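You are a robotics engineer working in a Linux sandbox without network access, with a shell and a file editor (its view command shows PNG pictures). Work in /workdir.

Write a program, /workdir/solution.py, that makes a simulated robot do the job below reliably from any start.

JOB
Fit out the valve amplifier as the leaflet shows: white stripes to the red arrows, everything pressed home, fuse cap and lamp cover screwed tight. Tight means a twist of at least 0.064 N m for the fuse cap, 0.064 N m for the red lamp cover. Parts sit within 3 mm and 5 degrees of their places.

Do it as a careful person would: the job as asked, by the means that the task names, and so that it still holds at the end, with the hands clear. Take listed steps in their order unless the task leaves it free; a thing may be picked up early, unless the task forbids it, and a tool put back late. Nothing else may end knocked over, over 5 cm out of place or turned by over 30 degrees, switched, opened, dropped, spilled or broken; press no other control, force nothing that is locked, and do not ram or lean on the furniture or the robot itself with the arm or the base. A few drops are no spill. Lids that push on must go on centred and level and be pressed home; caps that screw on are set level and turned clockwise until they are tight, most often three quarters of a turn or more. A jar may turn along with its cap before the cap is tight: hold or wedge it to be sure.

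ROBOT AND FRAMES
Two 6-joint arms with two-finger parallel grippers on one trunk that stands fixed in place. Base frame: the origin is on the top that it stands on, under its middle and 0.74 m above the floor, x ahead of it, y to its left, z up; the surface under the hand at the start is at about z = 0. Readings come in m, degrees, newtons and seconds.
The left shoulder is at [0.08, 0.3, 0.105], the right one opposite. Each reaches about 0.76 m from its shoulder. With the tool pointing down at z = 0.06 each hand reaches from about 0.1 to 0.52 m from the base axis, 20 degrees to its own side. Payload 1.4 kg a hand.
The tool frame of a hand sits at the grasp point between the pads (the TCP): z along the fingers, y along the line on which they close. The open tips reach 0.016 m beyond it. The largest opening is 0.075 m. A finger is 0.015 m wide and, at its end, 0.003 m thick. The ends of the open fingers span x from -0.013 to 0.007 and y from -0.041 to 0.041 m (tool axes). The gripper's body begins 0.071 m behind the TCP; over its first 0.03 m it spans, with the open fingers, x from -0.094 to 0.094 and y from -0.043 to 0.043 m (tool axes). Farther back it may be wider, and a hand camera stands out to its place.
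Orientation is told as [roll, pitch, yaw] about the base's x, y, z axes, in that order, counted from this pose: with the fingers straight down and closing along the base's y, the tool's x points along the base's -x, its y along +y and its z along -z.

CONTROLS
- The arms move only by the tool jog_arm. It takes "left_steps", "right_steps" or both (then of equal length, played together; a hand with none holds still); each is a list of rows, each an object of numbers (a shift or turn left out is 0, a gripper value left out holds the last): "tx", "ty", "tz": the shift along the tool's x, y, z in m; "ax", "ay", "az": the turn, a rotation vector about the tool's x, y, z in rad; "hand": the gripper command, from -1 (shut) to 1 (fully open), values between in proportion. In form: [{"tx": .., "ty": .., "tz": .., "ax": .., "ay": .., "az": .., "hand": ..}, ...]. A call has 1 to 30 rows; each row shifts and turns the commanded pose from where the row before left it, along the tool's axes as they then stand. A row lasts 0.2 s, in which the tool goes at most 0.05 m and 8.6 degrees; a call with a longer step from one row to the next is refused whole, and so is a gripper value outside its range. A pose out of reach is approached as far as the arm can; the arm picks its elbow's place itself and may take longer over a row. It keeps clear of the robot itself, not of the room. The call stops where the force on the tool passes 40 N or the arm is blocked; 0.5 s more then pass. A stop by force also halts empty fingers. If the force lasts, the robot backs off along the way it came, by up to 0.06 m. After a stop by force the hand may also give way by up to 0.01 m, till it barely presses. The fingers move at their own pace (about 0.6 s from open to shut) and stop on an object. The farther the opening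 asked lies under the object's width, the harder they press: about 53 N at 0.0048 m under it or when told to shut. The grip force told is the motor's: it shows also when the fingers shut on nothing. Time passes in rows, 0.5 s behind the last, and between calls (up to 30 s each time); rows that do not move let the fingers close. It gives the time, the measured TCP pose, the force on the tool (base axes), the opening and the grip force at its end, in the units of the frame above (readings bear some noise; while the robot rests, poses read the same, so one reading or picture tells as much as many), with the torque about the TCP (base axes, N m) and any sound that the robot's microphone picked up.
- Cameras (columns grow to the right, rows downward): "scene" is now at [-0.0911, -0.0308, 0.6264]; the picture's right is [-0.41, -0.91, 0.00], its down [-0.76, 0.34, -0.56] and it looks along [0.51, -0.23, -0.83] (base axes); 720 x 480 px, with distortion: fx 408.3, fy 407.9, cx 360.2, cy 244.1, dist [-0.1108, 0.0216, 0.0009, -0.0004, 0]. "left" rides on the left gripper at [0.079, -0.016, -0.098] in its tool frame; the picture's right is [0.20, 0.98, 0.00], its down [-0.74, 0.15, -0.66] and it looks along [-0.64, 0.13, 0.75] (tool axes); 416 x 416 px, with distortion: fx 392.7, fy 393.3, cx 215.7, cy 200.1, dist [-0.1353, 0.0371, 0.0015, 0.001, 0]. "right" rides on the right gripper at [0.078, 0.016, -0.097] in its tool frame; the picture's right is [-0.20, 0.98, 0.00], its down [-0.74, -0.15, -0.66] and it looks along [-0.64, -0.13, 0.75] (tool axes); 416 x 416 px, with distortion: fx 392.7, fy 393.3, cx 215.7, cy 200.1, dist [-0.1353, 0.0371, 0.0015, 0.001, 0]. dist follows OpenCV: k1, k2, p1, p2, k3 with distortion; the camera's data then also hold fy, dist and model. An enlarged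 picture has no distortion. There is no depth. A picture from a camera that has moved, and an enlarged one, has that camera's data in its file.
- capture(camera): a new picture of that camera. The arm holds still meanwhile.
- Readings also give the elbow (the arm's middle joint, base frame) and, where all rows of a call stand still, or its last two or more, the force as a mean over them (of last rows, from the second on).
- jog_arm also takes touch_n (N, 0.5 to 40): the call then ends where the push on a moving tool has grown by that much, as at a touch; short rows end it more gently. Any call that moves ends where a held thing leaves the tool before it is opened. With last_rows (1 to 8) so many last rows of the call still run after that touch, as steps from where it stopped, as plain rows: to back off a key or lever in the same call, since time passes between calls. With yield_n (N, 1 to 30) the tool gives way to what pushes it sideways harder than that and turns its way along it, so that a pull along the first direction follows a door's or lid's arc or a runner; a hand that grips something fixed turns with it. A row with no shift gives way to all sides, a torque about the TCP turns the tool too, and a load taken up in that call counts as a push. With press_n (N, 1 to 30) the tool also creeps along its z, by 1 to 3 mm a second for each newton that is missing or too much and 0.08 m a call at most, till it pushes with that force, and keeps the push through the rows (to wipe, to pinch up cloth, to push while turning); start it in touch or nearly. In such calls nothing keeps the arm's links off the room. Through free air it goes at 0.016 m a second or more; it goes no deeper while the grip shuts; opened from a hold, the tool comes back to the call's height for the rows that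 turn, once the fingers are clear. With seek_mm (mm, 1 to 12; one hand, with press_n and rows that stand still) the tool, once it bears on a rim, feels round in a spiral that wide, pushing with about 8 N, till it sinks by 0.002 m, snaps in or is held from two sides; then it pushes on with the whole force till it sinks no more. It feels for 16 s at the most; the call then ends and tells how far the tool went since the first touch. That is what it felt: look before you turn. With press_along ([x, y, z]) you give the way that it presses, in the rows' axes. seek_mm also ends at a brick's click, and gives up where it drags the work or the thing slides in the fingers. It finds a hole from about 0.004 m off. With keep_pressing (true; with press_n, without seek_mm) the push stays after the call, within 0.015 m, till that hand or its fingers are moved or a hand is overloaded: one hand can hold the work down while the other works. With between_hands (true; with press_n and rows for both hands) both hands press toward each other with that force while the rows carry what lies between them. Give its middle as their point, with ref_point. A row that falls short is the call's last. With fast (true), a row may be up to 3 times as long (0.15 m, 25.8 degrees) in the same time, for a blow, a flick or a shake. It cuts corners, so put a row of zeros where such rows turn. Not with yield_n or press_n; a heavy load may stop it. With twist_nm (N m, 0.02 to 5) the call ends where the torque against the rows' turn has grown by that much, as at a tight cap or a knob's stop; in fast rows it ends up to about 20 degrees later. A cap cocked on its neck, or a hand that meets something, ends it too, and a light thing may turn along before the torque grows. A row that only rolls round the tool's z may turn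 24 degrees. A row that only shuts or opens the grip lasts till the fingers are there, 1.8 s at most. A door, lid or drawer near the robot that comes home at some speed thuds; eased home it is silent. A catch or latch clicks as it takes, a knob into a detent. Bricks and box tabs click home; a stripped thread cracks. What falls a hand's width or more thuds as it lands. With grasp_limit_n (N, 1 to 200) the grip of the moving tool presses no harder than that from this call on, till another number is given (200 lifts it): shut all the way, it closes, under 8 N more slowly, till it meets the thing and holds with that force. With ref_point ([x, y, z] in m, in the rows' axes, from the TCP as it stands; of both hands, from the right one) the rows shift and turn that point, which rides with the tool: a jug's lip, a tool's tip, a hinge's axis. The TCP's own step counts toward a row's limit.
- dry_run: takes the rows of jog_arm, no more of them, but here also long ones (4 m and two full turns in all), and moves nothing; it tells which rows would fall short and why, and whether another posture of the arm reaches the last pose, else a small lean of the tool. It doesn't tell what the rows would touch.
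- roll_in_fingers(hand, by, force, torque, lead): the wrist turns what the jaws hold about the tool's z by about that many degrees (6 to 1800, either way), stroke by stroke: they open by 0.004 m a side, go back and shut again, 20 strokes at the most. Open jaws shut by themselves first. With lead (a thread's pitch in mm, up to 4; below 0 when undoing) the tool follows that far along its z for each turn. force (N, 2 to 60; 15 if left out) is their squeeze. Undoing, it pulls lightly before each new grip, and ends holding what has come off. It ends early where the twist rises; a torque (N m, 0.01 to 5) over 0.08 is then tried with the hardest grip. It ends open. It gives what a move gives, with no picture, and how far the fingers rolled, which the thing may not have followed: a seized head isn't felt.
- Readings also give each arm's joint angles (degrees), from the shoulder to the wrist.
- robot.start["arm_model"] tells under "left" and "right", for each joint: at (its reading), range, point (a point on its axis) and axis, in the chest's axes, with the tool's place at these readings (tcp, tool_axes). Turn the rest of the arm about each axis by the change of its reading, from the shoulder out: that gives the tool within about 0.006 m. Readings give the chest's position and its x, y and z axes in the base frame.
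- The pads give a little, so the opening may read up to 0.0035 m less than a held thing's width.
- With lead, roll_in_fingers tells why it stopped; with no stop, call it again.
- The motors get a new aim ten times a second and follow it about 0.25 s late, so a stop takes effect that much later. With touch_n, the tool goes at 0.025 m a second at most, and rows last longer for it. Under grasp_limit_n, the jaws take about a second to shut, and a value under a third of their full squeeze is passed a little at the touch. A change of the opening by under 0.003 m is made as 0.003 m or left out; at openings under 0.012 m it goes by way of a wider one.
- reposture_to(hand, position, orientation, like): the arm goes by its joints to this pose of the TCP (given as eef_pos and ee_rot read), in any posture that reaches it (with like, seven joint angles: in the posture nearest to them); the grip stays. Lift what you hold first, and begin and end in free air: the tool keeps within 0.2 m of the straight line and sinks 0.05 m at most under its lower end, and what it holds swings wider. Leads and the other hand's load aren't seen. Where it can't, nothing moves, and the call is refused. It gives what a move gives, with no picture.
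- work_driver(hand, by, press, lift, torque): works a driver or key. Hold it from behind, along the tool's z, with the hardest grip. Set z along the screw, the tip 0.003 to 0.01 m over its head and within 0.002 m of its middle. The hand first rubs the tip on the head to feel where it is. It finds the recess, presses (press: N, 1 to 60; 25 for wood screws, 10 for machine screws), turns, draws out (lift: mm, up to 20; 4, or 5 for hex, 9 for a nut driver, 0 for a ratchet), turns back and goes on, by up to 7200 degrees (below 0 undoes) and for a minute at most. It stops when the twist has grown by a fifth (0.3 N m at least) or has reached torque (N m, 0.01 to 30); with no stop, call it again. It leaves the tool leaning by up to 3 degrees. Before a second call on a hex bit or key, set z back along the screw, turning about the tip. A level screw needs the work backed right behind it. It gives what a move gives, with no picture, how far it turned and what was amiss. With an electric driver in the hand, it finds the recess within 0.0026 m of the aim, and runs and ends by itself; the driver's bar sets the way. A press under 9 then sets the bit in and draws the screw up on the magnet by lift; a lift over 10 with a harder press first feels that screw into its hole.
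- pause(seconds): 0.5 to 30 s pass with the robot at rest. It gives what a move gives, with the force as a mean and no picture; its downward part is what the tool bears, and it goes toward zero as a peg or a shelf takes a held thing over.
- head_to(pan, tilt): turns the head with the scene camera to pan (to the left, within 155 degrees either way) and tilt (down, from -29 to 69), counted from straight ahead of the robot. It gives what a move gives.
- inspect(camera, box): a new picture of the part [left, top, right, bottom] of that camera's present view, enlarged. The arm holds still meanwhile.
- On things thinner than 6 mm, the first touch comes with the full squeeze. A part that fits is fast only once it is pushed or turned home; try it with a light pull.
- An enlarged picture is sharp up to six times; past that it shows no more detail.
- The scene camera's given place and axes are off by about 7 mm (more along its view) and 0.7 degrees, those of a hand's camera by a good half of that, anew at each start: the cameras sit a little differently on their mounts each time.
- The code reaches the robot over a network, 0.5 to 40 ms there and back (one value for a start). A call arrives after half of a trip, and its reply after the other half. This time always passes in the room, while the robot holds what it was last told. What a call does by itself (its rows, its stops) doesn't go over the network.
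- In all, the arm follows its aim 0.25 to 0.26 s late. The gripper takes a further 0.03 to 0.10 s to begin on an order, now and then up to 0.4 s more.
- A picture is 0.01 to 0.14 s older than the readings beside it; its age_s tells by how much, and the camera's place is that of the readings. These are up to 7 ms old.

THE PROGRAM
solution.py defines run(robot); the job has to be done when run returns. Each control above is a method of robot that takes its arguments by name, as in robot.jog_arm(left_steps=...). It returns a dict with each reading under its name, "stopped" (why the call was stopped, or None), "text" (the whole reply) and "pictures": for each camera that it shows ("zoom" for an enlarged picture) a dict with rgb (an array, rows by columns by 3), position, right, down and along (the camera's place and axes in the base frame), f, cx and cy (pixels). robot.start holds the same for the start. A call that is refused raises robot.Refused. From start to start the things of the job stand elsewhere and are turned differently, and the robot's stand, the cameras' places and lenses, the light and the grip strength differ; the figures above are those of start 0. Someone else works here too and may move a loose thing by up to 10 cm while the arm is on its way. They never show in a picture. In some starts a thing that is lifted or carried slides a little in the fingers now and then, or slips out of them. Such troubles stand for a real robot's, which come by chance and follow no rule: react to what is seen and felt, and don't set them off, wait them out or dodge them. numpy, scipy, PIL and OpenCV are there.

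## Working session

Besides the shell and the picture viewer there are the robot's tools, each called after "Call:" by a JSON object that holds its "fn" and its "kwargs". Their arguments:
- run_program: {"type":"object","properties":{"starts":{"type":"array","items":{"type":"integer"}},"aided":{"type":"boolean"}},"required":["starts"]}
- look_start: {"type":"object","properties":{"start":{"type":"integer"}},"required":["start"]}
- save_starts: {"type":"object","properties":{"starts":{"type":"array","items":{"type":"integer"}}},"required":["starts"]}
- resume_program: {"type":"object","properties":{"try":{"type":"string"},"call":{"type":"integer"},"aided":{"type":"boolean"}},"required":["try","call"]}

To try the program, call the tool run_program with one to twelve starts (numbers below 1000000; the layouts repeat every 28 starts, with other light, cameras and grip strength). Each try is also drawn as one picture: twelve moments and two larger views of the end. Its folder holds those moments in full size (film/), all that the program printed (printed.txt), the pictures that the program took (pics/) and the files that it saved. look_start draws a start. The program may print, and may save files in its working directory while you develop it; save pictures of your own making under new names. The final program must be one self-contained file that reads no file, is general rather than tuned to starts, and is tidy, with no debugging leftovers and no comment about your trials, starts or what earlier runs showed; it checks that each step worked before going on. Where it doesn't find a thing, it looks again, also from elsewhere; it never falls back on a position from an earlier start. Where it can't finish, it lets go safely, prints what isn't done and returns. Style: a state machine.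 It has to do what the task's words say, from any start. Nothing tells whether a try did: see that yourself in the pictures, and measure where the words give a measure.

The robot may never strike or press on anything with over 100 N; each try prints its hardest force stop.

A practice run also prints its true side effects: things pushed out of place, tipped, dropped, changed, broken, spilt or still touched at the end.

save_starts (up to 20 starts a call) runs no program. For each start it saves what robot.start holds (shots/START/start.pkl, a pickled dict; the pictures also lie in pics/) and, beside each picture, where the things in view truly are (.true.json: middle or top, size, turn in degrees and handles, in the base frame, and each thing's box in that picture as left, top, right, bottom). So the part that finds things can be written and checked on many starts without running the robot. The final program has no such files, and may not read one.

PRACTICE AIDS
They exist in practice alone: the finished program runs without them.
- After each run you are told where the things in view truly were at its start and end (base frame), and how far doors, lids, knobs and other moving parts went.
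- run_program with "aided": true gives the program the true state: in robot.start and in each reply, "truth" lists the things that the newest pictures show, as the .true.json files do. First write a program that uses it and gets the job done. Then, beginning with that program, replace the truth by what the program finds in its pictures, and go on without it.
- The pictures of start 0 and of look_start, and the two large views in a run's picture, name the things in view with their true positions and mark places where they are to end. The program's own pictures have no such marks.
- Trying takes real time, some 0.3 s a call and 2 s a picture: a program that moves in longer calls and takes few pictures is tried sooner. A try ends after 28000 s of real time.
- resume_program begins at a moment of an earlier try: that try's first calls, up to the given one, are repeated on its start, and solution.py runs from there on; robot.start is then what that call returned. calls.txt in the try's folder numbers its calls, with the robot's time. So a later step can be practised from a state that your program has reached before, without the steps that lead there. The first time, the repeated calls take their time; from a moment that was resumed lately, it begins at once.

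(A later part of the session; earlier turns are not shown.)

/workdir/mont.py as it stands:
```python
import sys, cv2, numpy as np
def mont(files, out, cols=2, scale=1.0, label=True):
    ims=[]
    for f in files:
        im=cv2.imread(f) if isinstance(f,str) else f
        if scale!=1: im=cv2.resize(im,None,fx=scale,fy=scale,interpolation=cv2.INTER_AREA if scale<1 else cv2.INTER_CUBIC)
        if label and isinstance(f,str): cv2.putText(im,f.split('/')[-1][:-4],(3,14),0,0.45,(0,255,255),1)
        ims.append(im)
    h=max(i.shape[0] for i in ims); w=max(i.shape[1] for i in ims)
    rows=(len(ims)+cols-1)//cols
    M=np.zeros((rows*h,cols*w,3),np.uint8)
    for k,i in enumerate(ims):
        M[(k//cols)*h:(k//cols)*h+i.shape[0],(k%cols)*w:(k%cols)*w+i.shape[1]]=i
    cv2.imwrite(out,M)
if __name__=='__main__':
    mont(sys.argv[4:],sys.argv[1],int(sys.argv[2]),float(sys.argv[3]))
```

```bash
cd /workdir && cat runs/022_start3/log.txt runs/022_start4/log.txt | cut -c1-260
```

```text
  40 prepare cpu 1.7 
  48 survey cpu 13.4 [('blue capacitor', 1), ('cream knob', 1), ('pilot bulb', 1), ('tall valve', 1), ('fuse cap', 1)] unseen 1048
  64 search cpu 0.7 [('blue capacitor', 1), ('cream knob', 1), ('pilot bulb', 1), ('tall valve', 1)] unseen 899
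  66 search cpu 0.8 [('blue capacitor', 1), ('cream knob', 1), ('tall valve', 1)] unseen 808
  69 search cpu 0.4 [('blue capacitor', 1), ('cream knob', 1), ('tall valve', 1)] unseen 689
  71 search cpu 0.9 [('cream knob', 1)] unseen 611
  74 search cpu 0.3 [('cream knob', 1)] unseen 522
  79 search cpu 0.7 [] unseen 449
  79 search cpu 0.0 [] unseen 449
  79 choose cpu 2.0 === cream knob at [ 183.7 -263.6    7.6] stands 1 may_seat 1 cost 1.6 right
  88    check #1 q 0.72 moved [0.9 1.6 0.6] stripe 0 or 1 err [ 0.1  1.  -0.8] tyaw -138/180 ttilt 0
  91    check #2 q 0.80 moved [ 0.9 -0.8 -1.1] stripe 0 or 1 err [ 1.   0.2 -1.9] tyaw -138/180 ttilt 0
  91    level -1.4 -> [ 0.2 -0.2  0.9]
  91 approach cpu 0.9 
  94    take w 20.0 miss [-0.7  0.7  1.4] F [-1.7  0.7  0.9] g 54.0
  96    inhand #3 q 0.89 reg 0 stripe 0 d [-0.5 -0.1  0.1] [-0.4 -0.6  0. ] foot [ 177.3 -258.5   27.6] err [1.9 1.4 0.1] tyaw -137/180 ttilt 1
  96 grasp cpu 0.2 
  99 carry cpu 0.2 -> SEAT [-63.5 150.   59. ] toolz [  8.9  27.2 -95.8]
  99    inhand #4 q 0.70 reg 0 stripe 0 d [ 0.1 -0.5 -0.3] [-0.3 -0.2  0. ] foot [-65.4 150.9  79.5] err [-1.8  2.  -0. ] tyaw -49/-92 ttilt 1
  99    holder [-65.8 152.5  55.5] d [-2.2  2.6  0. ]
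 106    sink 8.0 from [-0.8 -0.4  1.4] miss [-0.2 -0.1  4.9] at [-66.  152.4  69.4] F [ 0.4 -1.6  5.7]
 106    inhand #5 q 0.82 reg 0 stripe 0 d [-1.1  1.1 -0.9] [-0.  -0.1  0. ] foot [-64.9 153.5  68.5] err [-1.3  2.6 -1. ] tyaw -49/-92 ttilt 1
 106    holder [-65.5 151.9  55.5] d [ 0.3 -0.6  0. ]
 110    sink 7.0 from [ 0.3  0.  -1.9] miss [0.3 0.1 1.2] at [-65.2 152.   65.7] F [-0.3  0.6  0.9]
 111    sink 5.0 from [0.3 0.1 1.2] miss [0.4 0.2 1.8] at [-65.2 152.   61.3] F [2.  0.9 2.8]
 112    sink 1.5 from [0.4 0.2 1.8] miss [0.3 0.3 2.4] at [-65.3 152.2  60.4] F [0.  0.1 2.5]
 113    ! jog_arm heard: snap
 113    push 20 foot [-67.1 151.9  57.1] F [ 0.9  0.8 18.7]
 113 insert cpu 0.4 
 116    CONFIRM #6 cream knob q 0.83 d [ 0.  -0.8 -0.4] tilt 0.9 err [-2.2  2.6 -0.5] tyaw -43/-92 ttilt 0
 116 confirm cpu 0.1 
 116 choose cpu 1.9 === cream knob at [ 101.1 -334.3   16.7] stands 1 may_seat 1 cost 1.6 right
 122    check #7 q 0.76 moved [ 0.4 -0.7 -1. ] stripe 0 or 1 err [ 0.   1.  -1.3] tyaw 117/-180 ttilt 0
 127    check #8 q 0.76 moved [2.2 0.3 0.4] stripe 0 or 1 err [ 2.2  1.4 -0.9] tyaw 117/-180 ttilt 0
 127    level -0.4 -> [ 0.  -0.   0.2]
 127 approach cpu 0.9 
 131    take w 18.4 miss [-1.4  0.9 -2.1] F [-1.2  0.3  0.1] g 54.0
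 132    inhand #9 q 0.85 reg 0 stripe 0 d [1.2 2.4 1.7] [1.  1.5 0. ] foot [ 111.  -344.2   44.4] err [ 0.9 -0.8 -0.1] tyaw 114/-180 ttilt 5
 132 grasp cpu 0.2 
 136 carry cpu 0.1 -> SEAT [-63.5  98.   59. ] toolz [ 13.   -7.8 -98.8]
 136    inhand #10 q 0.86 reg 49 stripe 0 d [ 0.5 -0.9 -0.7] [0.  0.1 0. ] foot [-64.   95.3  76.9] err [ 0.5 -0.6 -0.6] tyaw -128/-62 ttilt 1
 136    holder [-63.1  97.6  55.5] d [ 0.4 -0.4  0. ]
 143    sink 8.0 from [ 0.4 -0.2 -0.7] miss [ 0.3 -0.3  2. ] at [-62.8  97.3  66.5] F [0.3 1.6 2.8]
 144    sink 5.0 from [ 0.3 -0.3  2. ] miss [0.  0.3 2. ] at [-63.1  97.8  61.5] F [ 0.3 -0.1  0.8]
 145    sink 1.5 from [0.  0.3 2. ] miss [-0.1  0.1  2.1] at [-63.3  97.7  60.1] F [-0.3 -0.4  2.9]
 146    ! jog_arm heard: snap
 146    push 20 foot [-63.8  97.1  57.3] F [-0.8  0.7 18.2]
 146 insert cpu 0.3 
 149    CONFIRM #11 cream knob q 0.75 d [-0.2  0.2 -0.3] tilt 0.4 err [ 0.4 -0.4 -0.5] tyaw -127/-62 ttilt 0
 149 confirm cpu 0.2 
 149 choose cpu 2.0 === cream knob at [  60.3 -369.3   15.9] stands 1 may_seat 1 cost 1.7 right
 154    check #12 q 0.72 moved [ 0.1 -2.  -1.6] stripe 0 or 1 err [ 0.9 -1.3 -2.7] tyaw -5/-180 ttilt 0
 157    check #13 q 0.04 moved [0. 0. 0.] stripe 0 or 1 err [ 278.5 -282.9    5.3] tyaw -27/-180 ttilt 0
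 157 TROUBLE in approach : the cream knob does not show from above the hold
 157 recover cpu 0.0 
 157 search cpu 0.0 [] unseen 442
 157 choose cpu 2.4 === cream knob at [  60.5 -371.3   14.3] stands 1 may_seat 1 cost 9.0 right
 162    check #14 q 0.06 moved [0. 0. 0.] stripe 0 or 1 err [ 33.4 -86.4  -2.7] tyaw -40/-180 ttilt 0
 162    GIVE UP cream knob [  60.5 -371.3   14.3]
 162 TROUBLE in approach : no cream knob shows where it was expected
 162 recover cpu 0.0 
 162 search cpu 0.0 [] unseen 505
 162 choose cpu 2.7 === cream knob at [  25.3 -286.7   15.1] stands 1 may_seat 1 cost 9.0 right
 167    check #15 q 0.80 moved [0.8 0.9 0.3] stripe 0 or 1 err [ 246.8 -196.3    6.4] tyaw -27/-180 ttilt 0
 169    check #16 q 0.73 moved [-1.3  0.   0.5] stripe 0 or 1 err [ 0.4  0.2 -1.1] tyaw -40/-180 ttilt 0
 169    level -0.6 -> [ 0.  -0.   0.1]
 169 approach cpu 0.7 
 173    take w 20.3 miss [0.1 0.2 1.6] F [-0.8  0.7  0.5] g 54.0
 174    inhand #17 q 0.81 reg 0 stripe 0 d [-0.5 -0.5 -0.5] [-0.  -0.4  0. ] foot [  21.5 -282.1   35.5] err [ 1.2  0.8 -1. ] tyaw -40/180 ttilt 1
 174 grasp cpu 0.2 
 177 carry cpu 0.2 -> SEAT [-63.5  -6.   59. ] toolz [ 12.5  -7.2 -99. ]
 177    inhand #18 q 0.83 reg 29 stripe 0 d [ 0.4  0.4 -0.1] [-0.1  0.  -0. ] foot [-63.3  -5.5  78.1] err [ 0.2 -0.6 -0.4] tyaw -42/178 ttilt 1
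 177    holder [-63.1  -6.3  55.5] d [ 0.4 -0.3  0. ]
 184    sink 8.0 from [-0.9  0.1 -1.3] miss [0.7 0.2 4.3] at [-62.4  -6.1  68.8] F [1.  0.2 4.5]
 184    inhand #19 q 0.83 reg 27 stripe 0 d [-0.3  0.1 -0.3] [-0.1 -0.1  0. ] foot [-61.9  -6.5  68.5] err [ 0.5 -0.5 -1. ] tyaw -42/178 ttilt 1
 184    holder [-63.1  -6.3  55.5] d [0. 0. 0.]
 189    sink 7.0 from [-0.  -0.4 -0.5] miss [ 0.3 -0.2  0.6] at [-62.8  -6.6  65.1] F [1.2 0.8 1.1]
 190    sink 5.0 from [ 0.3 -0.2  0.6] miss [ 0.1 -0.4  0.9] at [-63.   -6.7  60.4] F [-0.6  1.3  0.9]
 191    sink 1.5 from [ 0.1 -0.4  0.9] miss [ 0.1 -0.3  1.5] at [-63.   -6.6  59.5] F [0.7 0.5 3.4]
 192    ! jog_arm heard: snap
 192    push 20 foot [-63.8  -6.5  56.9] F [-1.7  1.3 18.5]
 192 insert cpu 0.5 
 195    CONFIRM #20 cream knob q 0.76 d [-0.3 -0.  -0.3] tilt 0.4 err [ 0.4 -0.3 -0.5] tyaw -42/178 ttilt 0
 195 confirm cpu 0.2 
 195 Traceback (most recent call last):
  File "/workdir/dev/wrap.py", line 92, in go
    try: job.run()
         ~~~~~~~^^
  File "/workdir/dev/sol.py", line 2659, in run
    state = getattr(self, state.value)()
  File "/workdir/dev/wrap.py", line 60, in g
    try: r=f()
           ~^^
  File "/workdir/dev/sol.py", line 2733, in choose
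    if 0 < distance < 0.12 and self.move_aside(other):
                               ~~~~~~~~~~~~~~~^^^^^^^
  File "/workdir/dev/sol.py", line 2751, in move_aside
    self.plan = self.plan_for(part, next(seat for seat in self.seats if seat.kind is part.kind and not seat.done))
                                    ~~~~^^^^^^^^^^^^^^^^^^^^^^^^^^^^^^^^^^^^^^^^^^^^^^^^^^^^^^^^^^^^^^^^^^^^^^^^^
StopIteration

 195 END real 394 cpu 39
  37 prepare cpu 1.6 
  44 survey cpu 14.4 [('blue capacitor', 1), ('cream knob', 1), ('pilot bulb', 1), ('fuse cap', 1)] unseen 746
  61 search cpu 0.4 [('blue capacitor', 1), ('pilot bulb', 1), ('fuse cap', 1)] unseen 664
  65 search cpu 0.6 [('blue capacitor', 1), ('pilot bulb', 1), ('fuse cap', 1)] unseen 600
  72 search cpu 0.4 [('blue capacitor', 1), ('pilot bulb', 1)] unseen 535
  72 search cpu 0.0 [('blue capacitor', 1), ('pilot bulb', 1)] unseen 535
  72 choose cpu 1.5 === fuse cap at [-217.2 -312.5    8.2] stands 1 may_seat 1 cost 9.3 right
  80    check #1 q 0.90 moved [-5.7  0.   0.4] stripe 0 or 1 err [-8.4 -1.4 -0.4] tyaw -87/-180 ttilt 0
  83    check #2 q 0.86 moved [-1.2  1.1  0.9] stripe 0 or 1 err [-9.6 -0.3  0.5] tyaw -87/180 ttilt 0
  83    level 0.5 -> [ 0.  -0.  -0.1]
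  83 approach cpu 2.8 
  86    ! jog_arm right hand out of reach, approached as far as the arm can: row 2 (row 2: the arm would meet the robot's body; short by 0.009 m and 0.0 degrees)
  86      rows [[-61, -15, 138, 79, 104, 112]]
  87 TROUBLE in grasp : the right arm did not get through its move: out of reach
  89 recover cpu 0.0 
  89 search cpu 0.0 [('blue capacitor', 1), ('pilot bulb', 1)] unseen 531
  89 choose cpu 1.5 === fuse cap at [-224.  -311.6    9.5] stands 1 may_seat 1 cost 9.2 right
  89 TROUBLE in approach : there is no good view of the fuse cap
  89 recover cpu 0.0 
  89 search cpu 0.0 [('blue capacitor', 1), ('pilot bulb', 1)] unseen 531
  89 choose cpu 0.4 === red lamp cover at [   0.2 -218.9   14.6] stands 0 may_seat 1 cost 6.5 right
  93    check #3 q 0.68 moved [-1.4 -2.6 -0.3] stripe 0 or 1 err [-2.4 -1.5  1.3] tyaw 89/-89 ttilt 72
  98    check #4 q 0.88 moved [-1.2 -5.5 -0.9] stripe 0 or 1 err [-3.2 -7.   0.4] tyaw 89/-87 ttilt 72
  98    level -3.4 -> [0.2 0.3 0.5]
 106    check #5 q 0.83 moved [1.5 7.9 6.2] stripe 0 or 1 err [-2.   1.1  3. ] tyaw 89/-90 ttilt 72
 106    level 2.1 -> [-0.2 -0.  -0.2]
 106 approach cpu 2.3 
 110    take w 17.6 miss [ 0.5 -1.7  1.2] F [-0.3 -1.3 -0.3] g 16.7
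 111    inhand #6 q 0.41 reg 0 stripe 0 d [ 0.9 -3.3  2.5] [-13.4   0.   -0. ] foot [  -3.4 -207.7   45.3] err [-1.6 -1.1  0.7] tyaw 43/-90 ttilt 71
 111 grasp cpu 0.2 
 116 carry cpu 0.3 -> lay [-241.4 -426.    12. ] toolz [-14.9  -8.4 -98.5]
 116    inhand #7 q 0.67 reg 0 stripe 0 d [-1.1 -4.5  2.4] [-12.9   2.8  -0.3] foot [-238.4 -425.3   26.9] err [-3.7 -2.1  2.2] tyaw 130/33 ttilt 87
 117    inhand #8 q 0.66 reg 0 stripe 0 d [ 0.3 -0.2  0.3] [0.1 0.4 0. ] foot [-242.6 -425.3   29.8] err [-3.8 -2.8  2.2] tyaw 94/30 ttilt 101
 122 set_down cpu 0.4 
 122 choose cpu 0.4 === red lamp cover at [-231.  -419.6    9.5] stands 0 may_seat 1 cost 7.8 right
 123    check #9 q 0.46 moved [-2.8  1.2  1.2] stripe 0 or 1 err [-4.1 -1.8  2.6] tyaw 110/28 ttilt 94
 124    check #10 q 0.63 moved [-0.2 -0.4  1.8] stripe 0 or 1 err [-4.4 -1.9  4.7] tyaw 110/29 ttilt 94
 124    level 3.2 -> [ 0.2  0.2 -0.5]
 124 approach cpu 0.6 
 128    take w 17.2 miss [ 0.2 -0.2 -0.2] F [3.2 1.9 2.3] g 16.1
 129    inhand #11 q 0.80 reg 0 stripe 0 d [ 0.2 -0.9 -0.8] [-2.5  0.2 -0. ] foot [-228.  -415.1   39.9] err [-4.  -1.6  4.1] tyaw 109/30 ttilt 94
 129 grasp cpu 0.2 
 133 carry cpu 0.1 -> SEAT [ -63.7 -148.    66. ] toolz [ 23.8  80.5 -54.3]
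 133    inhand #12 q 0.88 reg 0 stripe 0 d [-0.7 -2.3 -0.3] [-2.7  0.1 -0. ] foot [ -60.9 -147.1  102. ] err [-0.6  0.4  0.5] tyaw -129/163 ttilt 3
 133    holder [ -64.4 -147.5   55.5] d [-0.6  0.5  0. ]
 135    sink 8.0 from [-0.1 -0.2 -0.7] miss [ 0.7 -0.2 -0. ] at [ -63.6 -147.7   79. ] F [ 0.  -0.1  1.1]
 136    sink 5.0 from [ 0.7 -0.2 -0. ] miss [-0.1 -0.1  0.4] at [ -64.4 -147.6   74.4] F [ 1.1 -0.1  2.3]
 137    sink 9.0 from [-0.1 -0.1  0.4] miss [ 0.3 -0.3  1.5] at [ -64.1 -147.8   66.5] F [-0.9 -1.4  2.4]
 138    push 4 foot [ -64.3 -148.1   66.2] F [0.1 0.3 3.3]
 138 insert cpu 0.2 
 316    ! jog_arm stopped in row 5 (right hand): the torque grew by the amount asked; the commanded pose is now the measured one
 317 TROUBLE in fasten : the right arm did not get through its move: stopped in row 5 (right hand): the torque grew by the amount asked; the commanded pose is now the measured one
 319    ! jog_arm stopped in row 3 (right hand): the held thing left the tool; the commanded pose is now the measured one
 320 TROUBLE in recover : the right arm did not get through its move: stopped in row 3 (right hand): the held thing left the tool; the commanded pose is now the measured one
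 320    GIVE UP red lamp cover [ -65.2 -149.8   78.9]
 322 recover cpu 0.0 
 324 search cpu 0.4 [('blue capacitor', 1), ('red lamp cover', 1), ('pilot bulb', 1)] unseen 536
 327 search cpu 0.9 [('red lamp cover', 1), ('pilot bulb', 1)] unseen 484
 334 search cpu 0.5 [('red lamp cover', 1), ('pilot bulb', 1)] unseen 453
 340 search cpu 0.4 [('red lamp cover', 1), ('pilot bulb', 1)] unseen 385
 345 search cpu 0.6 [('red lamp cover', 1), ('pilot bulb', 1)] unseen 328
 347 search cpu 0.4 [('red lamp cover', 1), ('pilot bulb', 1)] unseen 316
 353 search cpu 0.3 [('red lamp cover', 1), ('pilot bulb', 1)] unseen 304
 356 search cpu 0.6 [('red lamp cover', 1), ('pilot bulb', 1)] unseen 292
 359 search cpu 0.6 [('red lamp cover', 1), ('pilot bulb', 1)] unseen 243
 360 search cpu 0.5 [('red lamp cover', 1), ('pilot bulb', 1)] unseen 235
 365 search cpu 0.7 [('red lamp cover', 1), ('pilot bulb', 1)] unseen 182
 371 search cpu 0.9 [('red lamp cover', 1), ('pilot bulb', 1)] unseen 167
 371 search cpu 0.0 [('red lamp cover', 1), ('pilot bulb', 1)] unseen 154
 371 choose cpu 1.7 === fuse cap at [-224.  -311.6    9.5] stands 1 may_seat 1 cost 9.3 right
 371 TROUBLE in approach : there is no good view of the fuse cap
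 376 finish cpu 0.0 
 376 END real 790 cpu 38
```

```bash
cd /workdir && cat runs/022_start5/log.txt runs/022_start9/log.txt | cut -c1-260
```

```text
  40 prepare cpu 1.7 
  48 survey cpu 14.6 [('valve shield', 1), ('fuse cap', 1)] unseen 745
  65 search cpu 0.7 [('fuse cap', 1)] unseen 652
  65 search cpu 0.0 [('fuse cap', 1)] unseen 652
  65 choose cpu 1.5 === short valve at [-157.   347.5   13.8] stands 0 may_seat 1 cost 2.3 right
  70    check #1 q 0.40 moved [-1.3  0.9  1.2] stripe 0 or 1 err [-1.8  1.3  0.9] tyaw 2/-85 ttilt 91
  70 TROUBLE in approach : no short valve shows where it was expected
  70 recover cpu 0.0 
  74 search cpu 0.7 [('short valve', 1), ('fuse cap', 1)] unseen 552
  80 search cpu 1.0 [('short valve', 1)] unseen 508
  86 search cpu 0.3 [('short valve', 1)] unseen 419
  89 search cpu 0.6 [('short valve', 1)] unseen 387
  96 search cpu 0.4 [('short valve', 1)] unseen 356
  98 search cpu 0.4 [('short valve', 1)] unseen 343
 104 search cpu 0.3 [('short valve', 1)] unseen 333
 109 search cpu 0.5 [('short valve', 1)] unseen 323
 112 search cpu 0.3 [('short valve', 1)] unseen 314
 117 search cpu 0.5 [('short valve', 1)] unseen 249
 117 search cpu 0.2 [('short valve', 1)] unseen 179
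 117 choose cpu 1.6 === short valve at [138.7  34.4  14.4] stands 0 may_seat 1 cost 2.5 left
 122    check #2 q 0.54 moved [-0.5 -0.3 -1.3] stripe 0 or 1 err [ 0.  -0.2 -0.4] tyaw 166/79 ttilt 91
 126    check #3 q 0.54 moved [0.5 6.  1.6] stripe 0 or 1 err [0.5 5.8 0.8] tyaw 166/79 ttilt 91
 126    level 0.7 -> [-0.   0.1 -0.2]
 126 approach cpu 0.8 
 130    take w 25.9 miss [ 0.  -0.4  3.3] F [-1.1  1.8 -0.6] g 53.7
 131    inhand #4 q 0.45 reg 0 stripe 0 d [ 1.1 -0.8 -0.4] [-0.5 -0.4  0. ] foot [132.4  19.7  36.6] err [-0.   6.8  0.7] tyaw 168/78 ttilt 90
 131 grasp cpu 0.2 
 136 carry cpu 0.1 -> hole [-73.7 319.2   8. ] toolz [ 22.8 -82.6 -51.5]
 136    inhand #5 q 0.45 reg 0 stripe 0 d [ 0.1 -0.7  0.2] [-0.7  0.2 -0. ] foot [-85.  360.4  39.4] err [-1.6  2.4  4.4] tyaw 91/15 ttilt 1
 136    rack n 3 d [-3.9  2. ] -0.0
 137    inhand #6 q 0.44 reg 0 stripe 0 d [ 0.1 -0.  -0. ] [-0.5 -0.   0. ] foot [-79.5 319.7  39.4] err [-1.8  2.2  5.4] tyaw 91/16 ttilt 1
 137    rack n 3 d [ 0.5 -1.6] -0.0
 144    sink 8.0 from [ 0.   0.4 -0.6] miss [ 0.5 -1.2  2.6] at [-76.6 318.4  18.6] F [-0.2 -1.2  2.8]
 145    sink 5.0 from [ 0.5 -1.2  2.6] miss [ 1.2 -1.   2. ] at [-76.  318.7  13. ] F [-0.2 -0.5  1.6]
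 145    sink 4.0 from [ 1.2 -1.   2. ] miss [ 1.5 -1.   5.7] at [-75.6 318.6  12.7] F [-0.5  0.4  6.4]
 148 set_down cpu 0.5 
 148 choose cpu 1.7 === short valve at [-77.1 319.6  46. ] stands 1 may_seat 1 cost 0.6 left
 156    rack n 1 d [2.9 0. ] -0.0
 156    check #7 q 0.46 moved [ 3.1 -1.7  0.3] stripe 1 or 1 err [-0.3  0.4  0.3] tyaw 91/0 ttilt 0
 156    level 0.3 -> [-0.  0. -0.]
 156 approach cpu 0.6 
 160    take w 26.7 miss [-0.  -0.3  2.1] F [0.3 0.3 0.3] g 52.8
 161    inhand #8 q 0.50 reg 0 stripe 1 d [-0.5 -1.  -0.2] [-1.   0.4 -1.9] foot [-73.9 316.6  29.4] err [ 0.3  0.5 -0.6] tyaw 91/-2 ttilt 1
 161 grasp cpu 0.3 
 166 carry cpu 0.1 -> SEAT [ -2. 136.  45.] toolz [ 10.9   5.7 -99.2]
 166    inhand #9 q 0.46 reg 12 stripe 1 d [ 0.2 -0.4 -0. ] [-0.2  0.1  0.1] foot [ -2.  137.   70.7] err [-0.4 -0.  -0.3] tyaw -87/-179 ttilt 1
 166    holder [ -1.7 136.1  55.5] d [0.3 0.1 0. ]
 169    sink 8.0 from [ 0.3  0.3 -2.7] miss [0.4 0.8 0.4] at [ -1.3 136.9  55.4] F [ 6.1 -6.9  3.6]
 170    sink 5.0 from [0.4 0.8 0.4] miss [ 0.5  1.2 -0.5] at [ -1.2 137.3  49.5] F [ 3.1 -1.9  0.5]
 170    sink 6.0 from [ 0.5  1.2 -0.5] miss [0.5 1.1 1.9] at [ -1.2 137.2  45.9] F [ 2.3 -2.6  4.3]
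 172    ! jog_arm heard: snap
 172    push 26 foot [ -1.9 138.6  41.4] F [-0.6 -1.  21.5]
 172 insert cpu 0.3 
 175    CONFIRM #10 short valve q 0.53 d [-0.7 -0.6  1.1] tilt 0.2 err [-0.2  0.1  0. ] tyaw -87/-179 ttilt 0
 175 confirm cpu 0.1 
 175 choose cpu 1.1 === short valve at [-146.2  -50.5   14.2] stands 0 may_seat 1 cost 4.0 left
 178    check #11 q 0.49 moved [0.3 0.1 0.6] stripe 0 or 1 err [-0.4 -0.5  1.1] tyaw 90/2 ttilt 91
 182    ! jog_arm left hand out of reach, approached as far as the arm can: row 17 (row 17: the arm would meet the other arm; short by 0.005 m and 1.0 degrees)
 182      rows [[70, 42, 60, 72, 71, 81], [73, 42, 57, 74, 75, 45], [77, 43, 53, 77, 79, 7], [80, 44, 48, 80, 83, -34], [84, 45, 44, 83, 87, -74], [86, 49, 42, 85, 89, -92]]
 183 TROUBLE in approach : the left arm did not get through its move: out of reach
 183 recover cpu 0.0 
 186 search cpu 0.4 [('short valve', 1)] unseen 171
 186 search cpu 0.0 [('short valve', 1)] unseen 171
 186 choose cpu 1.1 === short valve at [-145.9  -50.5   15.1] stands 0 may_seat 1 cost 3.8 left
 189    check #12 q 0.51 moved [-2.8 -2.5 -2.3] stripe 0 or 1 err [-3.1 -3.1 -0.9] tyaw 90/2 ttilt 91
 190    ! jog_arm left hand out of reach, approached as far as the arm can: row 3 (row 3: the arm would meet the other arm; short by 0.006 m and 1.0 degrees)
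 190      rows [[84, 33, 66, 70, 99, -93]]
 191 TROUBLE in approach : the left arm did not get through its move: out of reach
 191 recover cpu 0.0 
 191 search cpu 0.0 [('short valve', 1)] unseen 165
 191 choose cpu 1.1 === short valve at [-148.7  -53.1   13.1] stands 0 may_seat 1 cost 3.9 left
 194    check #13 q 0.51 moved [2.1 0.2 2.1] stripe 0 or 1 err [-1.1 -2.1  0.7] tyaw 90/3 ttilt 91
 196    ! jog_arm left hand out of reach, approached as far as the arm can: row 4 (row 4: the arm would meet the other arm; short by 0.006 m and 2.0 degrees)
 196      rows [[86, 13, 100, 41, 102, -87], [86, 54, 40, 86, 89, -91]]
 196 TROUBLE in approach : the left arm did not get through its move: out of reach
 196 recover cpu 0.0 
 196 search cpu 0.0 [('short valve', 1)] unseen 165
 196 choose cpu 1.1 === short valve at [-146.6  -52.1   14.7] stands 0 may_seat 1 cost 3.6 left
 201    check #14 q 0.52 moved [ 0.7  3.3 -0.2] stripe 0 or 1 err [-0.3 -0.7  0.1] tyaw 90/1 ttilt 91
 206    check #15 q 0.55 moved [-2.  -2.9  0.2] stripe 0 or 1 err [-2.3 -3.2  1.5] tyaw 90/1 ttilt 91
 206    level 1.4 -> [-0.   0.1 -0.2]
 206 approach cpu 0.9 
 209    take w 26.7 miss [ 0.  -0.9  0.2] F [ 0.4 -2.3  0.1] g 52.6
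 210    inhand #16 q 0.44 reg 0 stripe 0 d [ 0.5 -1.2  0.4] [-0.8 -0.6  0. ] foot [-186.3  -54.5   51.4] err [-3.8 -0.7  1.5] tyaw 90/2 ttilt 91
 210 grasp cpu 0.3 
 214 carry cpu 0.3 -> lay [-17.3 391.4  14.8] toolz [   1.2   -2.4 -100. ]
 214    inhand #17 q 0.48 reg 0 stripe 0 d [0.1 0.5 0. ] [ 0.2 -0.3 -0. ] foot [-16.5 390.7  36.6] err [-0.3 -0.1 -0.8] tyaw -159/120 ttilt 93
 218 set_down cpu 0.2 
 218 choose cpu 1.2 === short valve at [-35.9 424.6  14.1] stands 0 may_seat 1 cost 2.1 left
 222    check #18 q 0.52 moved [-1.  -1.1 -0.3] stripe 0 or 1 err [-0.5 -1.6  0.1] tyaw -152/120 ttilt 91
 226    check #19 q 0.44 moved [-1.7  4.6 -1.3] stripe 0 or 1 err [-1.9  3.1 -1.4] tyaw -152/120 ttilt 91
 226    level -1.6 -> [ 0.1 -0.1  0.2]
 226 approach cpu 0.9 
 230    take w 25.9 miss [ 0.7 -1.7  2.3] F [-1.3 -1.7  0.6] g 53.2
 231    inhand #20 q 0.36 reg 0 stripe 0 d [-1.4 -0.1  0.7] [-0.4  1.3 -0. ] foot [-33.5 414.2  39.5] err [-3.1  3.6 -0.2] tyaw -154/119 ttilt 91
 231 grasp cpu 0.2 
 237 carry cpu 1.1 -> hole [-74.3 257.6   8. ] toolz [  1.  -71.2 -70.2]
 237    inhand #21 q 0.45 reg 0 stripe 0 d [9.4 1.1 5.3] [ 0.5 -9.1 -0. ] foot [-74.7 292.1  44.2] err [-1.7 -2.7  5.8] tyaw 75/-108 ttilt 2
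 237    rack n 2 d [-1.6 -0.4] -0.0
 238    inhand #22 q 0.57 reg 0 stripe 0 d [ 0.1 -0.7  4.4] [-0.5 -0.3  0. ] foot [-77.2 256.7  45.3] err [-1.2 -3.1 10.3] tyaw 75/-108 ttilt 6
 238    rack n 2 d [ 0.4 -0.4] -0.0
 239    inhand #23 q 0.59 reg 0 stripe 0 d [-0.1  0.   0.1] [-0.2  0.  -0. ] foot [-78.1 256.4  39.6] err [-2.  -2.9 10.6] tyaw 75/-108 ttilt 7
 239    rack n 1 d [ 0.  -0.1] -0.0
 246    sink 8.0 from [-0.2 -3.   3.7] miss [-0.6 -4.6  2.8] at [-76.1 252.2  18.8] F [1.6 0.5 5.8]
 246    inhand #24 q 0.56 reg 0 stripe 0 d [-0.  -0.   1.2] [ 0.1 -0.1 -0. ] foot [-76.1 252.2  20. ] err [-1.6 -1.6 11. ] tyaw 75/-108 ttilt 5
 246    rack n 2 d [0.4 1.5] -0.0
 252    sink 7.0 from [-1.5 -4.6  5.9] miss [-1.9 -5.9  3.4] at [-77.1 252.5  19.4] F [1.8 2.1 7.1]
 252    inhand #25 q 0.52 reg 0 stripe 0 d [0.1 0.1 0.6] [0. 0. 0.] foot [-77.  252.4  20. ] err [-1.1 -2.3 11. ] tyaw 74/-109 ttilt 5
 252    rack n 2 d [-0.2  0.1] -0.0
 258    sink 7.0 from [-0.5 -5.4  4.9] miss [-0.6 -5.6  4. ] at [-75.9 252.9  20. ] F [-1.3 -0.9  4.4]
 264    sink 7.0 from [-3.  -3.9  6.3] miss [-1.9 -5.2  3.9] at [-76.  253.2  19.9] F [-1.1  0.4  4.6]
 270    sink 7.0 from [-2.9 -4.9  5.8] miss [-1.6 -4.8  4.3] at [-76.2 254.7  20.3] F [-1.6 -3.5  5.4]
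 276    sink 7.0 from [-0.7 -4.7  0.8] miss [-0.5 -4.8  5. ] at [-76.4 254.7  21. ] F [-1.7 -2.   3.3]
 283    sink 7.0 from [-0.5 -3.   1.7] miss [-0.8 -3.   4.7] at [-77.2 255.5  20.7] F [0.5 0.9 5. ]
 289    sink 7.0 from [-0.8 -1.8  0.3] miss [-1.2 -2.2  4.6] at [-77.1 255.2  20.6] F [1.3 2.2 5.4]
 295    sink 7.0 from [-2.  -1.6 -0.4] miss [-1.7 -1.7  4.7] at [-76.4 255.8  20.7] F [-1.5  0.8  4. ]
 301    sink 7.0 from [-3.6 -1.6  1.3] miss [-3.6 -1.7  4.6] at [-76.5 256.7  20.6] F [-3.  -0.3  5.4]
 307    sink 7.0 from [-2.7 -2.5  2.5] miss [-3.  -2.5  4.8] at [-76.1 257.2  20.8] F [-2.2 -0.2  5.2]
 313    sink 7.0 from [-2.1 -3.3  2.3] miss [-2.5 -3.   4.6] at [-76.6 257.6  20.6] F [-1.6 -2.7  3.8]
 320    sink 7.0 from [-0.9 -3.1  1.5] miss [-1.2 -3.2  5. ] at [-76.4 257.7  21. ] F [-2.1 -1.4  3.9]
 326    sink 7.0 from [ 0.  -2.6  3.4] miss [ 0.1 -2.9  4.9] at [-76.4 257.7  20.9] F [0.  0.6 3.9]
 332    sink 7.0 from [ 0.5 -1.7  2.1] miss [-0.4 -1.8  4.8] at [-77.8 257.9  20.8] F [-0.5 -0.1  5.7]
 338    sink 7.0 from [-0.1 -0.4  0.7] miss [-0.3 -1.3  4.9] at [-78.  257.2  20.9] F [-0.6  1.4  6.7]
 344    sink 7.0 from [-0.4  0.5 -1.1] miss [ 0.2 -0.3  5.1] at [-77.1 257.   21.1] F [0.1 2.2 7.8]
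 350    sink 7.0 from [-0.4  0.3  0. ] miss [-0.7 -0.   5.1] at [-77.2 256.4  21.1] F [-2.   3.5  7.7]
 356    sink 7.0 from [-1.5  0.3 -1. ] miss [-1.8 -0.1  5.3] at [-77.1 256.   21.3] F [ 0.3  4.6 10. ]
 362    sink 7.0 from [-2.1  0.2 -0.1] miss [-2.4 -0.4  5.1] at [-76.4 256.   21.1] F [-0.5  3.8  7.6]
 369    sink 7.0 from [-3.   0.2  0. ] miss [-3.3 -0.8  4.9] at [-76.5 256.5  20.9] F [-3.   3.2  7.1]
 369 TROUBLE in set_down : the short valve does not go in
 371 carry cpu 0.0 -> hole [-74.3 257.6   8. ] toolz [-38.9 -46.5 -79.5]
 371    inhand #26 q 0.54 reg 0 stripe 0 d [ 1.  -0.1 -2.2] [ 0.2 -0.8 -0. ] foot [-43.2 282.3  36.7] err [-4.4 -1.3  8.7] tyaw 30/-153 ttilt 8
 371    rack n 3 d [-0.2  4.4] -0.0
 372    inhand #27 q 0.51 reg 0 stripe 0 d [0.4 0.1 0.1] [-0.1 -0.3  0. ] foot [-75.4 261.9  38.4] err [-4.5 -2.2  9.4] tyaw 30/-153 ttilt 8
 372    rack n 1 d [ 1.1 -1.3] -0.0
 379    sink 8.0 from [-2.8 -0.7  2.5] miss [-2.8 -2.2  9.6] at [-77.1 259.4  25.6] F [2.8 0.6 8.9]
 379    inhand #28 q 0.54 reg 0 stripe 0 d [ 0.1 -0.2 -2.5] [-0.  -0.2  0. ] foot [-77.3 259.4  23.2] err [-4.2 -2.   5.2] tyaw 30/-153 ttilt 8
 379    rack n 0 d [0. 0.] -0.0
 385    sink 7.0 from [-2.7 -0.4  1.4] miss [-3.1 -1.9  7.4] at [-77.4 259.7  23.4] F [ 1.9  3.  11.1]
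 385    inhand #29 q 0.51 reg 0 stripe 0 d [-0.9 -0.1 -3.1] [-0.5  1.  -0. ] foot [-76.7 260.1  20.3] err [-4.1 -2.1  2.3] tyaw 30/-152 ttilt 8
 385    rack n 0 d [0. 0.] -0.0
 390    sink 7.0 from [ 0.1 -0.3  1.7] miss [-3.3 -1.3  4.7] at [-77.6 260.2  20.7] F [-0.9  0.2  7.3]
 396    sink 7.0 from [-1.2 -0.7  2.1] miss [-1.4 -1.3  8.2] at [-74.5 260.2  24.2] F [0.  0.7 7.8]
 402    sink 7.0 from [-0.  -0.6  1.8] miss [-0.2 -1.8  8.3] at [-73.9 260.7  24.3] F [0.2 1.4 7.8]
 405    sink 7.0 from [-0.2 -0.1  1.9] miss [-2.3 -0.2  5.2] at [-77.1 262.4  21.2] F [1.7 0.7 7.2]
 411    sink 7.0 from [0.2 0.1 1.7] miss [-2.8 -1.6  5.1] at [-78.3 260.   21.1] F [-3.7  3.1  5.9]
 416    sink 7.0 from [ 0.4 -0.   1.4] miss [-2.7 -1.6  5.1] at [-77.6 258.9  21.1] F [0.9 0.  5.4]
 422    sink 7.0 from [-0.4  1.1  1.9] miss [-4.1 -0.8  4.6] at [-77.8 259.7  20.6] F [0.8 1.1 8.4]
 428    sink 7.0 from [-1.5  0.5  2.2] miss [-6.3 -1.1  4.9] at [-78.2 260.5  20.9] F [-0.7  0.9  6.3]
 434    sink 7.0 from [-0.7 -0.6  2.1] miss [-3.4 -2.9  7.9] at [-75.6 259.8  23.9] F [-4.2  3.3  9.2]
 440    sink 7.0 from [-2.1 -0.1  1.7] miss [-4.3 -0.   5.2] at [-77.3 263.6  21.2] F [-0.3 -0.2  6.6]
 447    sink 7.0 from [-0.3  0.4  1.8] miss [-4.1 -1.6  5.3] at [-78.4 262.4  21.3] F [0.4 1.1 5.4]
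 453    sink 7.0 from [ 0.6 -0.3  2. ] miss [-3.4 -1.6  5.6] at [-78.9 262.1  21.6] F [ 1.  -0.1  5.3]
 459    sink 7.0 from [-1.2  0.6 -1.2] miss [-0.9 -0.1  5.2] at [-77.2 262.7  21.2] F [-1.7  0.5  4.9]
 462    sink 7.0 from [-0.2  0.1  0.5] miss [-1.  -1.9  4.9] at [-77.7 259.7  20.9] F [0.1 0.1 4.5]
 466    sink 7.0 from [0.2 0.3 1.3] miss [-1.6 -0.8  5.1] at [-78.  259.6  21.1] F [2.6 0.4 5.6]
 472    sink 7.0 from [ 1.7 -0.   2.2] miss [-2.6 -0.4  5. ] at [-78.1 259.1  21. ] F [-1.2  1.1  5.5]
 478    sink 7.0 from [-3.4  1.1 -1. ] miss [-3.2  0.8  5.3] at [-77.5 260.   21.3] F [ 2.8 -0.7  6. ]
 484    sink 7.0 from [-1.6  0.8  2. ] miss [-5.9 -0.8  4.9] at [-79.  258.7  20.9] F [0.8 0.2 6. ]
 490    sink 7.0 from [-1.3  0.8  2.2] miss [-5.9 -1.   4.8] at [-78.2 259.4  20.8] F [-2.2  1.5  6.4]
 490 TROUBLE in set_down : the short valve does not go in
 490 finish cpu 1.3 
 490 END real 1183 cpu 46
  40 prepare cpu 1.6 
  48 survey cpu 13.8 [('cream knob', 1), ('valve shield', 1)] unseen 847
  65 search cpu 0.4 [('cream knob', 1), ('valve shield', 1)] unseen 775
  66 search cpu 0.5 [('cream knob', 1), ('valve shield', 1)] unseen 712
  69 search cpu 0.4 [('cream knob', 1), ('valve shield', 1)] unseen 625
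  74 search cpu 0.4 [('cream knob', 1), ('valve shield', 1)] unseen 589
  80 search cpu 0.8 [('cream knob', 1)] unseen 545
  80 search cpu 0.0 [('cream knob', 1)] unseen 545
  80 choose cpu 1.5 === valve shield at [ 273.8 -310.6   14.5] stands 0 may_seat 1 cost 1.9 right
  84    check #1 q 0.79 moved [-3.  -1.7 -1.2] stripe 0 or 1 err [-1.7 -0.3 -4.5] tyaw 108/-169 ttilt 90
  87    check #2 q 0.39 moved [0.2 5.  2.2] stripe 0 or 1 err [-1.5  4.7 -3.8] tyaw 108/-169 ttilt 90
  87 approach cpu 0.6 
  90    take w 34.0 miss [0.5 2.5 4.1] F [-1.9  0.6  0. ] g 56.1
  92    inhand #3 q 0.51 reg 0 stripe 0 d [ -0.4 -10.4  -3.1] [-7.2  0.6 -0. ] foot [ 288.  -299.2   27.3] err [ 1.7  3.7 -8. ] tyaw -75/-168 ttilt 90
  92 grasp cpu 0.2 
  98 carry cpu 0.8 -> stand [-235.8 -323.2    0. ] toolz [ 67.3   0.5 -74. ]
  98    inhand #4 q 0.57 reg 0 stripe 0 d [ 0.   0.4 -0.2] [-0.2 -0.5  0. ] foot [-237.  -324.9   19.2] err [ 2.6 -6.9  2.2] tyaw 178/91 ttilt 3
 103 set_down cpu 0.2 
 103 choose cpu 1.5 === valve shield at [-235.8 -323.2   35. ] stands 1 may_seat 1 cost 0.4 right
 108    check #5 q 0.61 moved [-0.1 -0.4  4. ] stripe 0 or 1 err [ 2.8 -7.7  4. ] tyaw 176/90 ttilt 0
 108    level 4.0 -> [-0.   0.3 -0.3]
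 108 approach cpu 0.2 
 112    take w 34.0 miss [-0.  -2.4  2. ] F [0.3 1.  0. ] g 56.2
 113    inhand #6 q 0.54 reg 0 stripe 0 d [-0.7 -0.1  0.3] [-0.6  0.3 -0. ] foot [-233.9 -311.    33.8] err [ 2.5 -6.3  3.8] tyaw 176/90 ttilt 0
 113 grasp cpu 0.2 
 117 carry cpu 0.1 -> SEAT [ -2. 136.  57.] toolz [ 27.3   5.3 -96.1]
 117    inhand #7 q 0.66 reg 16 stripe 0 d [-0.1  0.2  0. ] [-0.   0.1 -0. ] foot [  0.8 134.2 134.2] err [-1.2 -1.7  1.2] tyaw -50/-136 ttilt 1
 120    sink 8.0 from [ 0.6 -0.2 -3.5] miss [-0.6 -1.4  0.7] at [ -2.5 134.6 117.7] F [1.1 2.3 2. ]
 120    sink 5.0 from [-0.6 -1.4  0.7] miss [ 0.4 -0.4  1.7] at [ -1.6 135.6 113.7] F [1.9 2.5 1.3]
 121    sink 11.0 from [ 0.4 -0.4  1.7] miss [-0.  -0.8  1. ] at [ -2.  135.2 102. ] F [2.  1.9 1.4]
 122    sink 25.0 from [-0.  -0.8  1. ] miss [-0.8 -1.2  2.9] at [ -2.8 134.7  78.9] F [1.4 0.7 1.1]
 124    push 20 foot [-12.9 126.2  59.9] F [-4.7 -3.9  7.8]
 125    push 24 foot [-15.2 126.2  57.2] F [ 1.5  1.1 23.7]
 126    push 28 foot [-15.3 126.1  54.9] F [-2.1 -1.7 24. ]
 126 TROUBLE in insert : the valve shield does not go home
 126 TROUBLE in recover : jog_arm was refused: row 1 steps farther than a row can; nothing moved
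 126 TROUBLE in recover : jog_arm was refused: row 1 steps farther than a row can; nothing moved
 126 TROUBLE in recover : jog_arm was refused: row 1 steps farther than a row can; nothing moved
 126 TROUBLE in recover : jog_arm was refused: row 1 steps farther than a row can; nothing moved
 130 carry cpu 0.1 -> stand [-173.6  203.5    0. ] toolz [  8.8  26.4 -96. ]
 130    inhand #8 q 0.57 reg 0 stripe 0 d [-0.7  0.1  0.3] [0.6 0.8 0. ] foot [-174.5  205.    22.8] err [-5.3 -0.6  3.8] tyaw 10/-75 ttilt 2
 135 set_down cpu 0.3 
 138 finish cpu 0.4 
 138 END real 273 cpu 24
```

```bash
cd /workdir && rm -f /tmp/a.png && python mont.py /tmp/a.png 3 0.62 runs/022_start5/m/00{2,3,4}.jpg runs/022_start5/m/0{19,20,22}.jpg && cat dev/rec.py dev/symb.py
```

```text
from data import *
KIND={k.name:k for k in KINDS+[FUSE_POST,LAMP_POST]}
def recs(pattern,tags=None,kinds=None):
    out=[]
    for f in sorted(glob.glob('/workdir/runs/'+pattern+'/m/*.pkl')):
        d=pickle.load(open(f,'rb'))
        if (tags and d['tag'] not in tags) or (kinds and not any(k in d['kind'] for k in kinds)): continue
        d['p']=thaw(d['pic']); d['name']=f.split('/')[3].replace('start','')+'#'+f[-7:-4]; out.append(d)
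    return out
def bench_for(d):
    B=Bench(d['chassis']); B.rack,B.tray,B.leaflet=d['rack'],d['tray'],d['leaflet']; B.parts=[Part(KIND[n],f,quality=q,fitted=x) for n,f,q,x in d['parts']]; return B
def sight_for(d,B=None):
    B=B or bench_for(d); return Sight(d['p'],d['gains'],Screens(bodies_for(d,B,d['p'].camera)+[s.corners() for p in B.parts if p.sure for s in p.solids()]))
def unroll(p,frame,zr,half,res=.00008):
    """picture resampled on the plane through the axis that faces the camera"""
    F=along_axis(frame[:3,2],frame[:3,3],p.frame[:3,3]-frame[:3,3])
    z,y=np.meshgrid(np.arange(*zr,res),np.arange(-half,half,res))
    return np.ascontiguousarray(sample(p.rgb,p.project(apply(F,np.stack([0*y,y,z],-1))))[...,::-1])
def overlay(d,kind,frame,s,size=460,text=''):
    p=d['p']; loc,_=CONTOURS[kind].edges(apply(inverse(frame),p.frame[:3,3]),max(kind.radius/MM/14,.4)); P=apply(frame,loc); ok=s.sees(P); px=p.project(P[ok] if ok.any() else P)
    c=(px.min(0)+px.max(0))/2; k=size/(np.ptp(px,axis=0).max()*1.15+10); M=np.array([[k,0,size/2-k*c[0]],[0,k,size/2-k*c[1]]])
    im=cv2.warpAffine(p.rgb[...,::-1].copy(),M,(size,size),flags=cv2.INTER_CUBIC); im=(255*(im/255)**.75).astype(np.uint8)
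    for x in (px-c)*k+size/2: cv2.circle(im,tuple(np.round(x*16).astype(int)),12,(0,255,0),-1,cv2.LINE_AA,4)
    cv2.putText(im,d['name']+' '+text,(3,14),0,.45,(0,255,255)); return im
def shape_of(d):
    k=KIND[d['kind']]; return FUSE_IN_STAND if k is FUSE and abs(d['frame'][2,3]-TRAY_TOP)<.003 and d['tag']!='hand' else k
from data import *
KIND={k.name:k for k in KINDS}; LAY=pickle.load(open('/workdir/dev/layouts.pkl','rb'))
def bench_of(i):
    d=LAY[i]; B=Bench(d['chassis']); B.rack,B.tray,B.leaflet=d['rack'],d['tray'],d['leaflet']; B.parts=[Part(KIND[n],resting_frame(f[:3,3],f[:3,2]),stripe_seen=True) for n,f in d['parts']]
    return B,Calibration(pickle.load(open(f'/workdir/shots/{i}/start.pkl','rb')))
def future(B,seats): return [s for seat in seats if not seat.done for s in Part(seat.kind,seat.frame(B.chassis)).solids()]
PO={s:PARK for s in SIDES}
def leg(B,C,p,seat,seats,may):
    pl=Plan(C,B,p,[seat],future(B,seats)); pk=pl.pick(may,PO)
    if not pk or pk.cost>HOPELESS: return ('NOPICK' if not pk else 'NOPLAN(seat %.1f)'%pl.to_seat.min())+str(apply(inverse(B.chassis),p.middle)[:2]*100),None
    grip=inverse(pk.tool)@p.frame; ch=next(pl.puts(pk.side,pk.opening,grip,may),None)
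    if not ch: return 'NOPUT',None
    where,p.frame=ch; T=inverse(grip); lean=np.arctan2(-(spun(-heading(T[:3,1])-np.pi/2)@T)[0,2],-T[2,2])/DEG
    return '%s%s%.0f%s '%('!'*int(pk.cost>7),pk.side[0],lean,'S' if isinstance(where,Seat) else 'h' if where.hole else 's' if p.stands else 'l'),where
def exposed(B,C,p,seats):
    step=min(s.step for s in seats if s.kind is p.kind)
    before=[x for s in seats if not s.done and s.step<=step and not(s.kind is p.kind and sum(q.kind is p.kind and not q.done for q in seats)==1) for x in Part(s.kind,s.frame(B.chassis)).solids()]
    if gaps(before,p.middle+[[0,0,.05]],.09,floor=False)>.05: return False
    return Reaches(C,B.obstacles([p])+before,[rest_of(p)[0]],grasps_of(p.kind),.3).cost.min(initial=9)>1.1
if __name__=='__main__':
  for i in map(int,sys.argv[1:]):
    B,C=bench_of(i); seats=leaflet_seats(); t0=time.time(); o=[]; legs=0
    for p in B.parts:
        if exposed(B,C,p,seats):
            t,w=leg(B,C,p,[s for s in seats if s.kind is p.kind][0],seats,False); legs+=1; o.append('*'+p.kind.name[:4]+':'+t.strip())
    for seat in seats:
        parts=[p for p in B.parts if p.kind is seat.kind and not p.fitted]
        if not parts: o.append('-'); continue
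        picks=[Plan(C,B,p,[seat],future(B,seats)).pick(True,PO) for p in parts]
        k=min(range(len(parts)),key=lambda k:picks[k].cost if picks[k] else 99); p=parts[k]; txt=seat.kind.name.split()[0][:4]+seat.kind.name.split()[1][:2]+':'
        for n in range(6):
            t,where=leg(B,C,p,seat,seats,True); txt+=t; legs+=1
            if not isinstance(where,Rest): break
        else: txt+='LOOP'
        p.frame=seat.frame(B.chassis); p.fitted=seat.done=True; o.append(txt.strip())
    print(i,'legs',legs,'%.0fs'%(time.time()-t0),'|'.join(o),flush=True)
```

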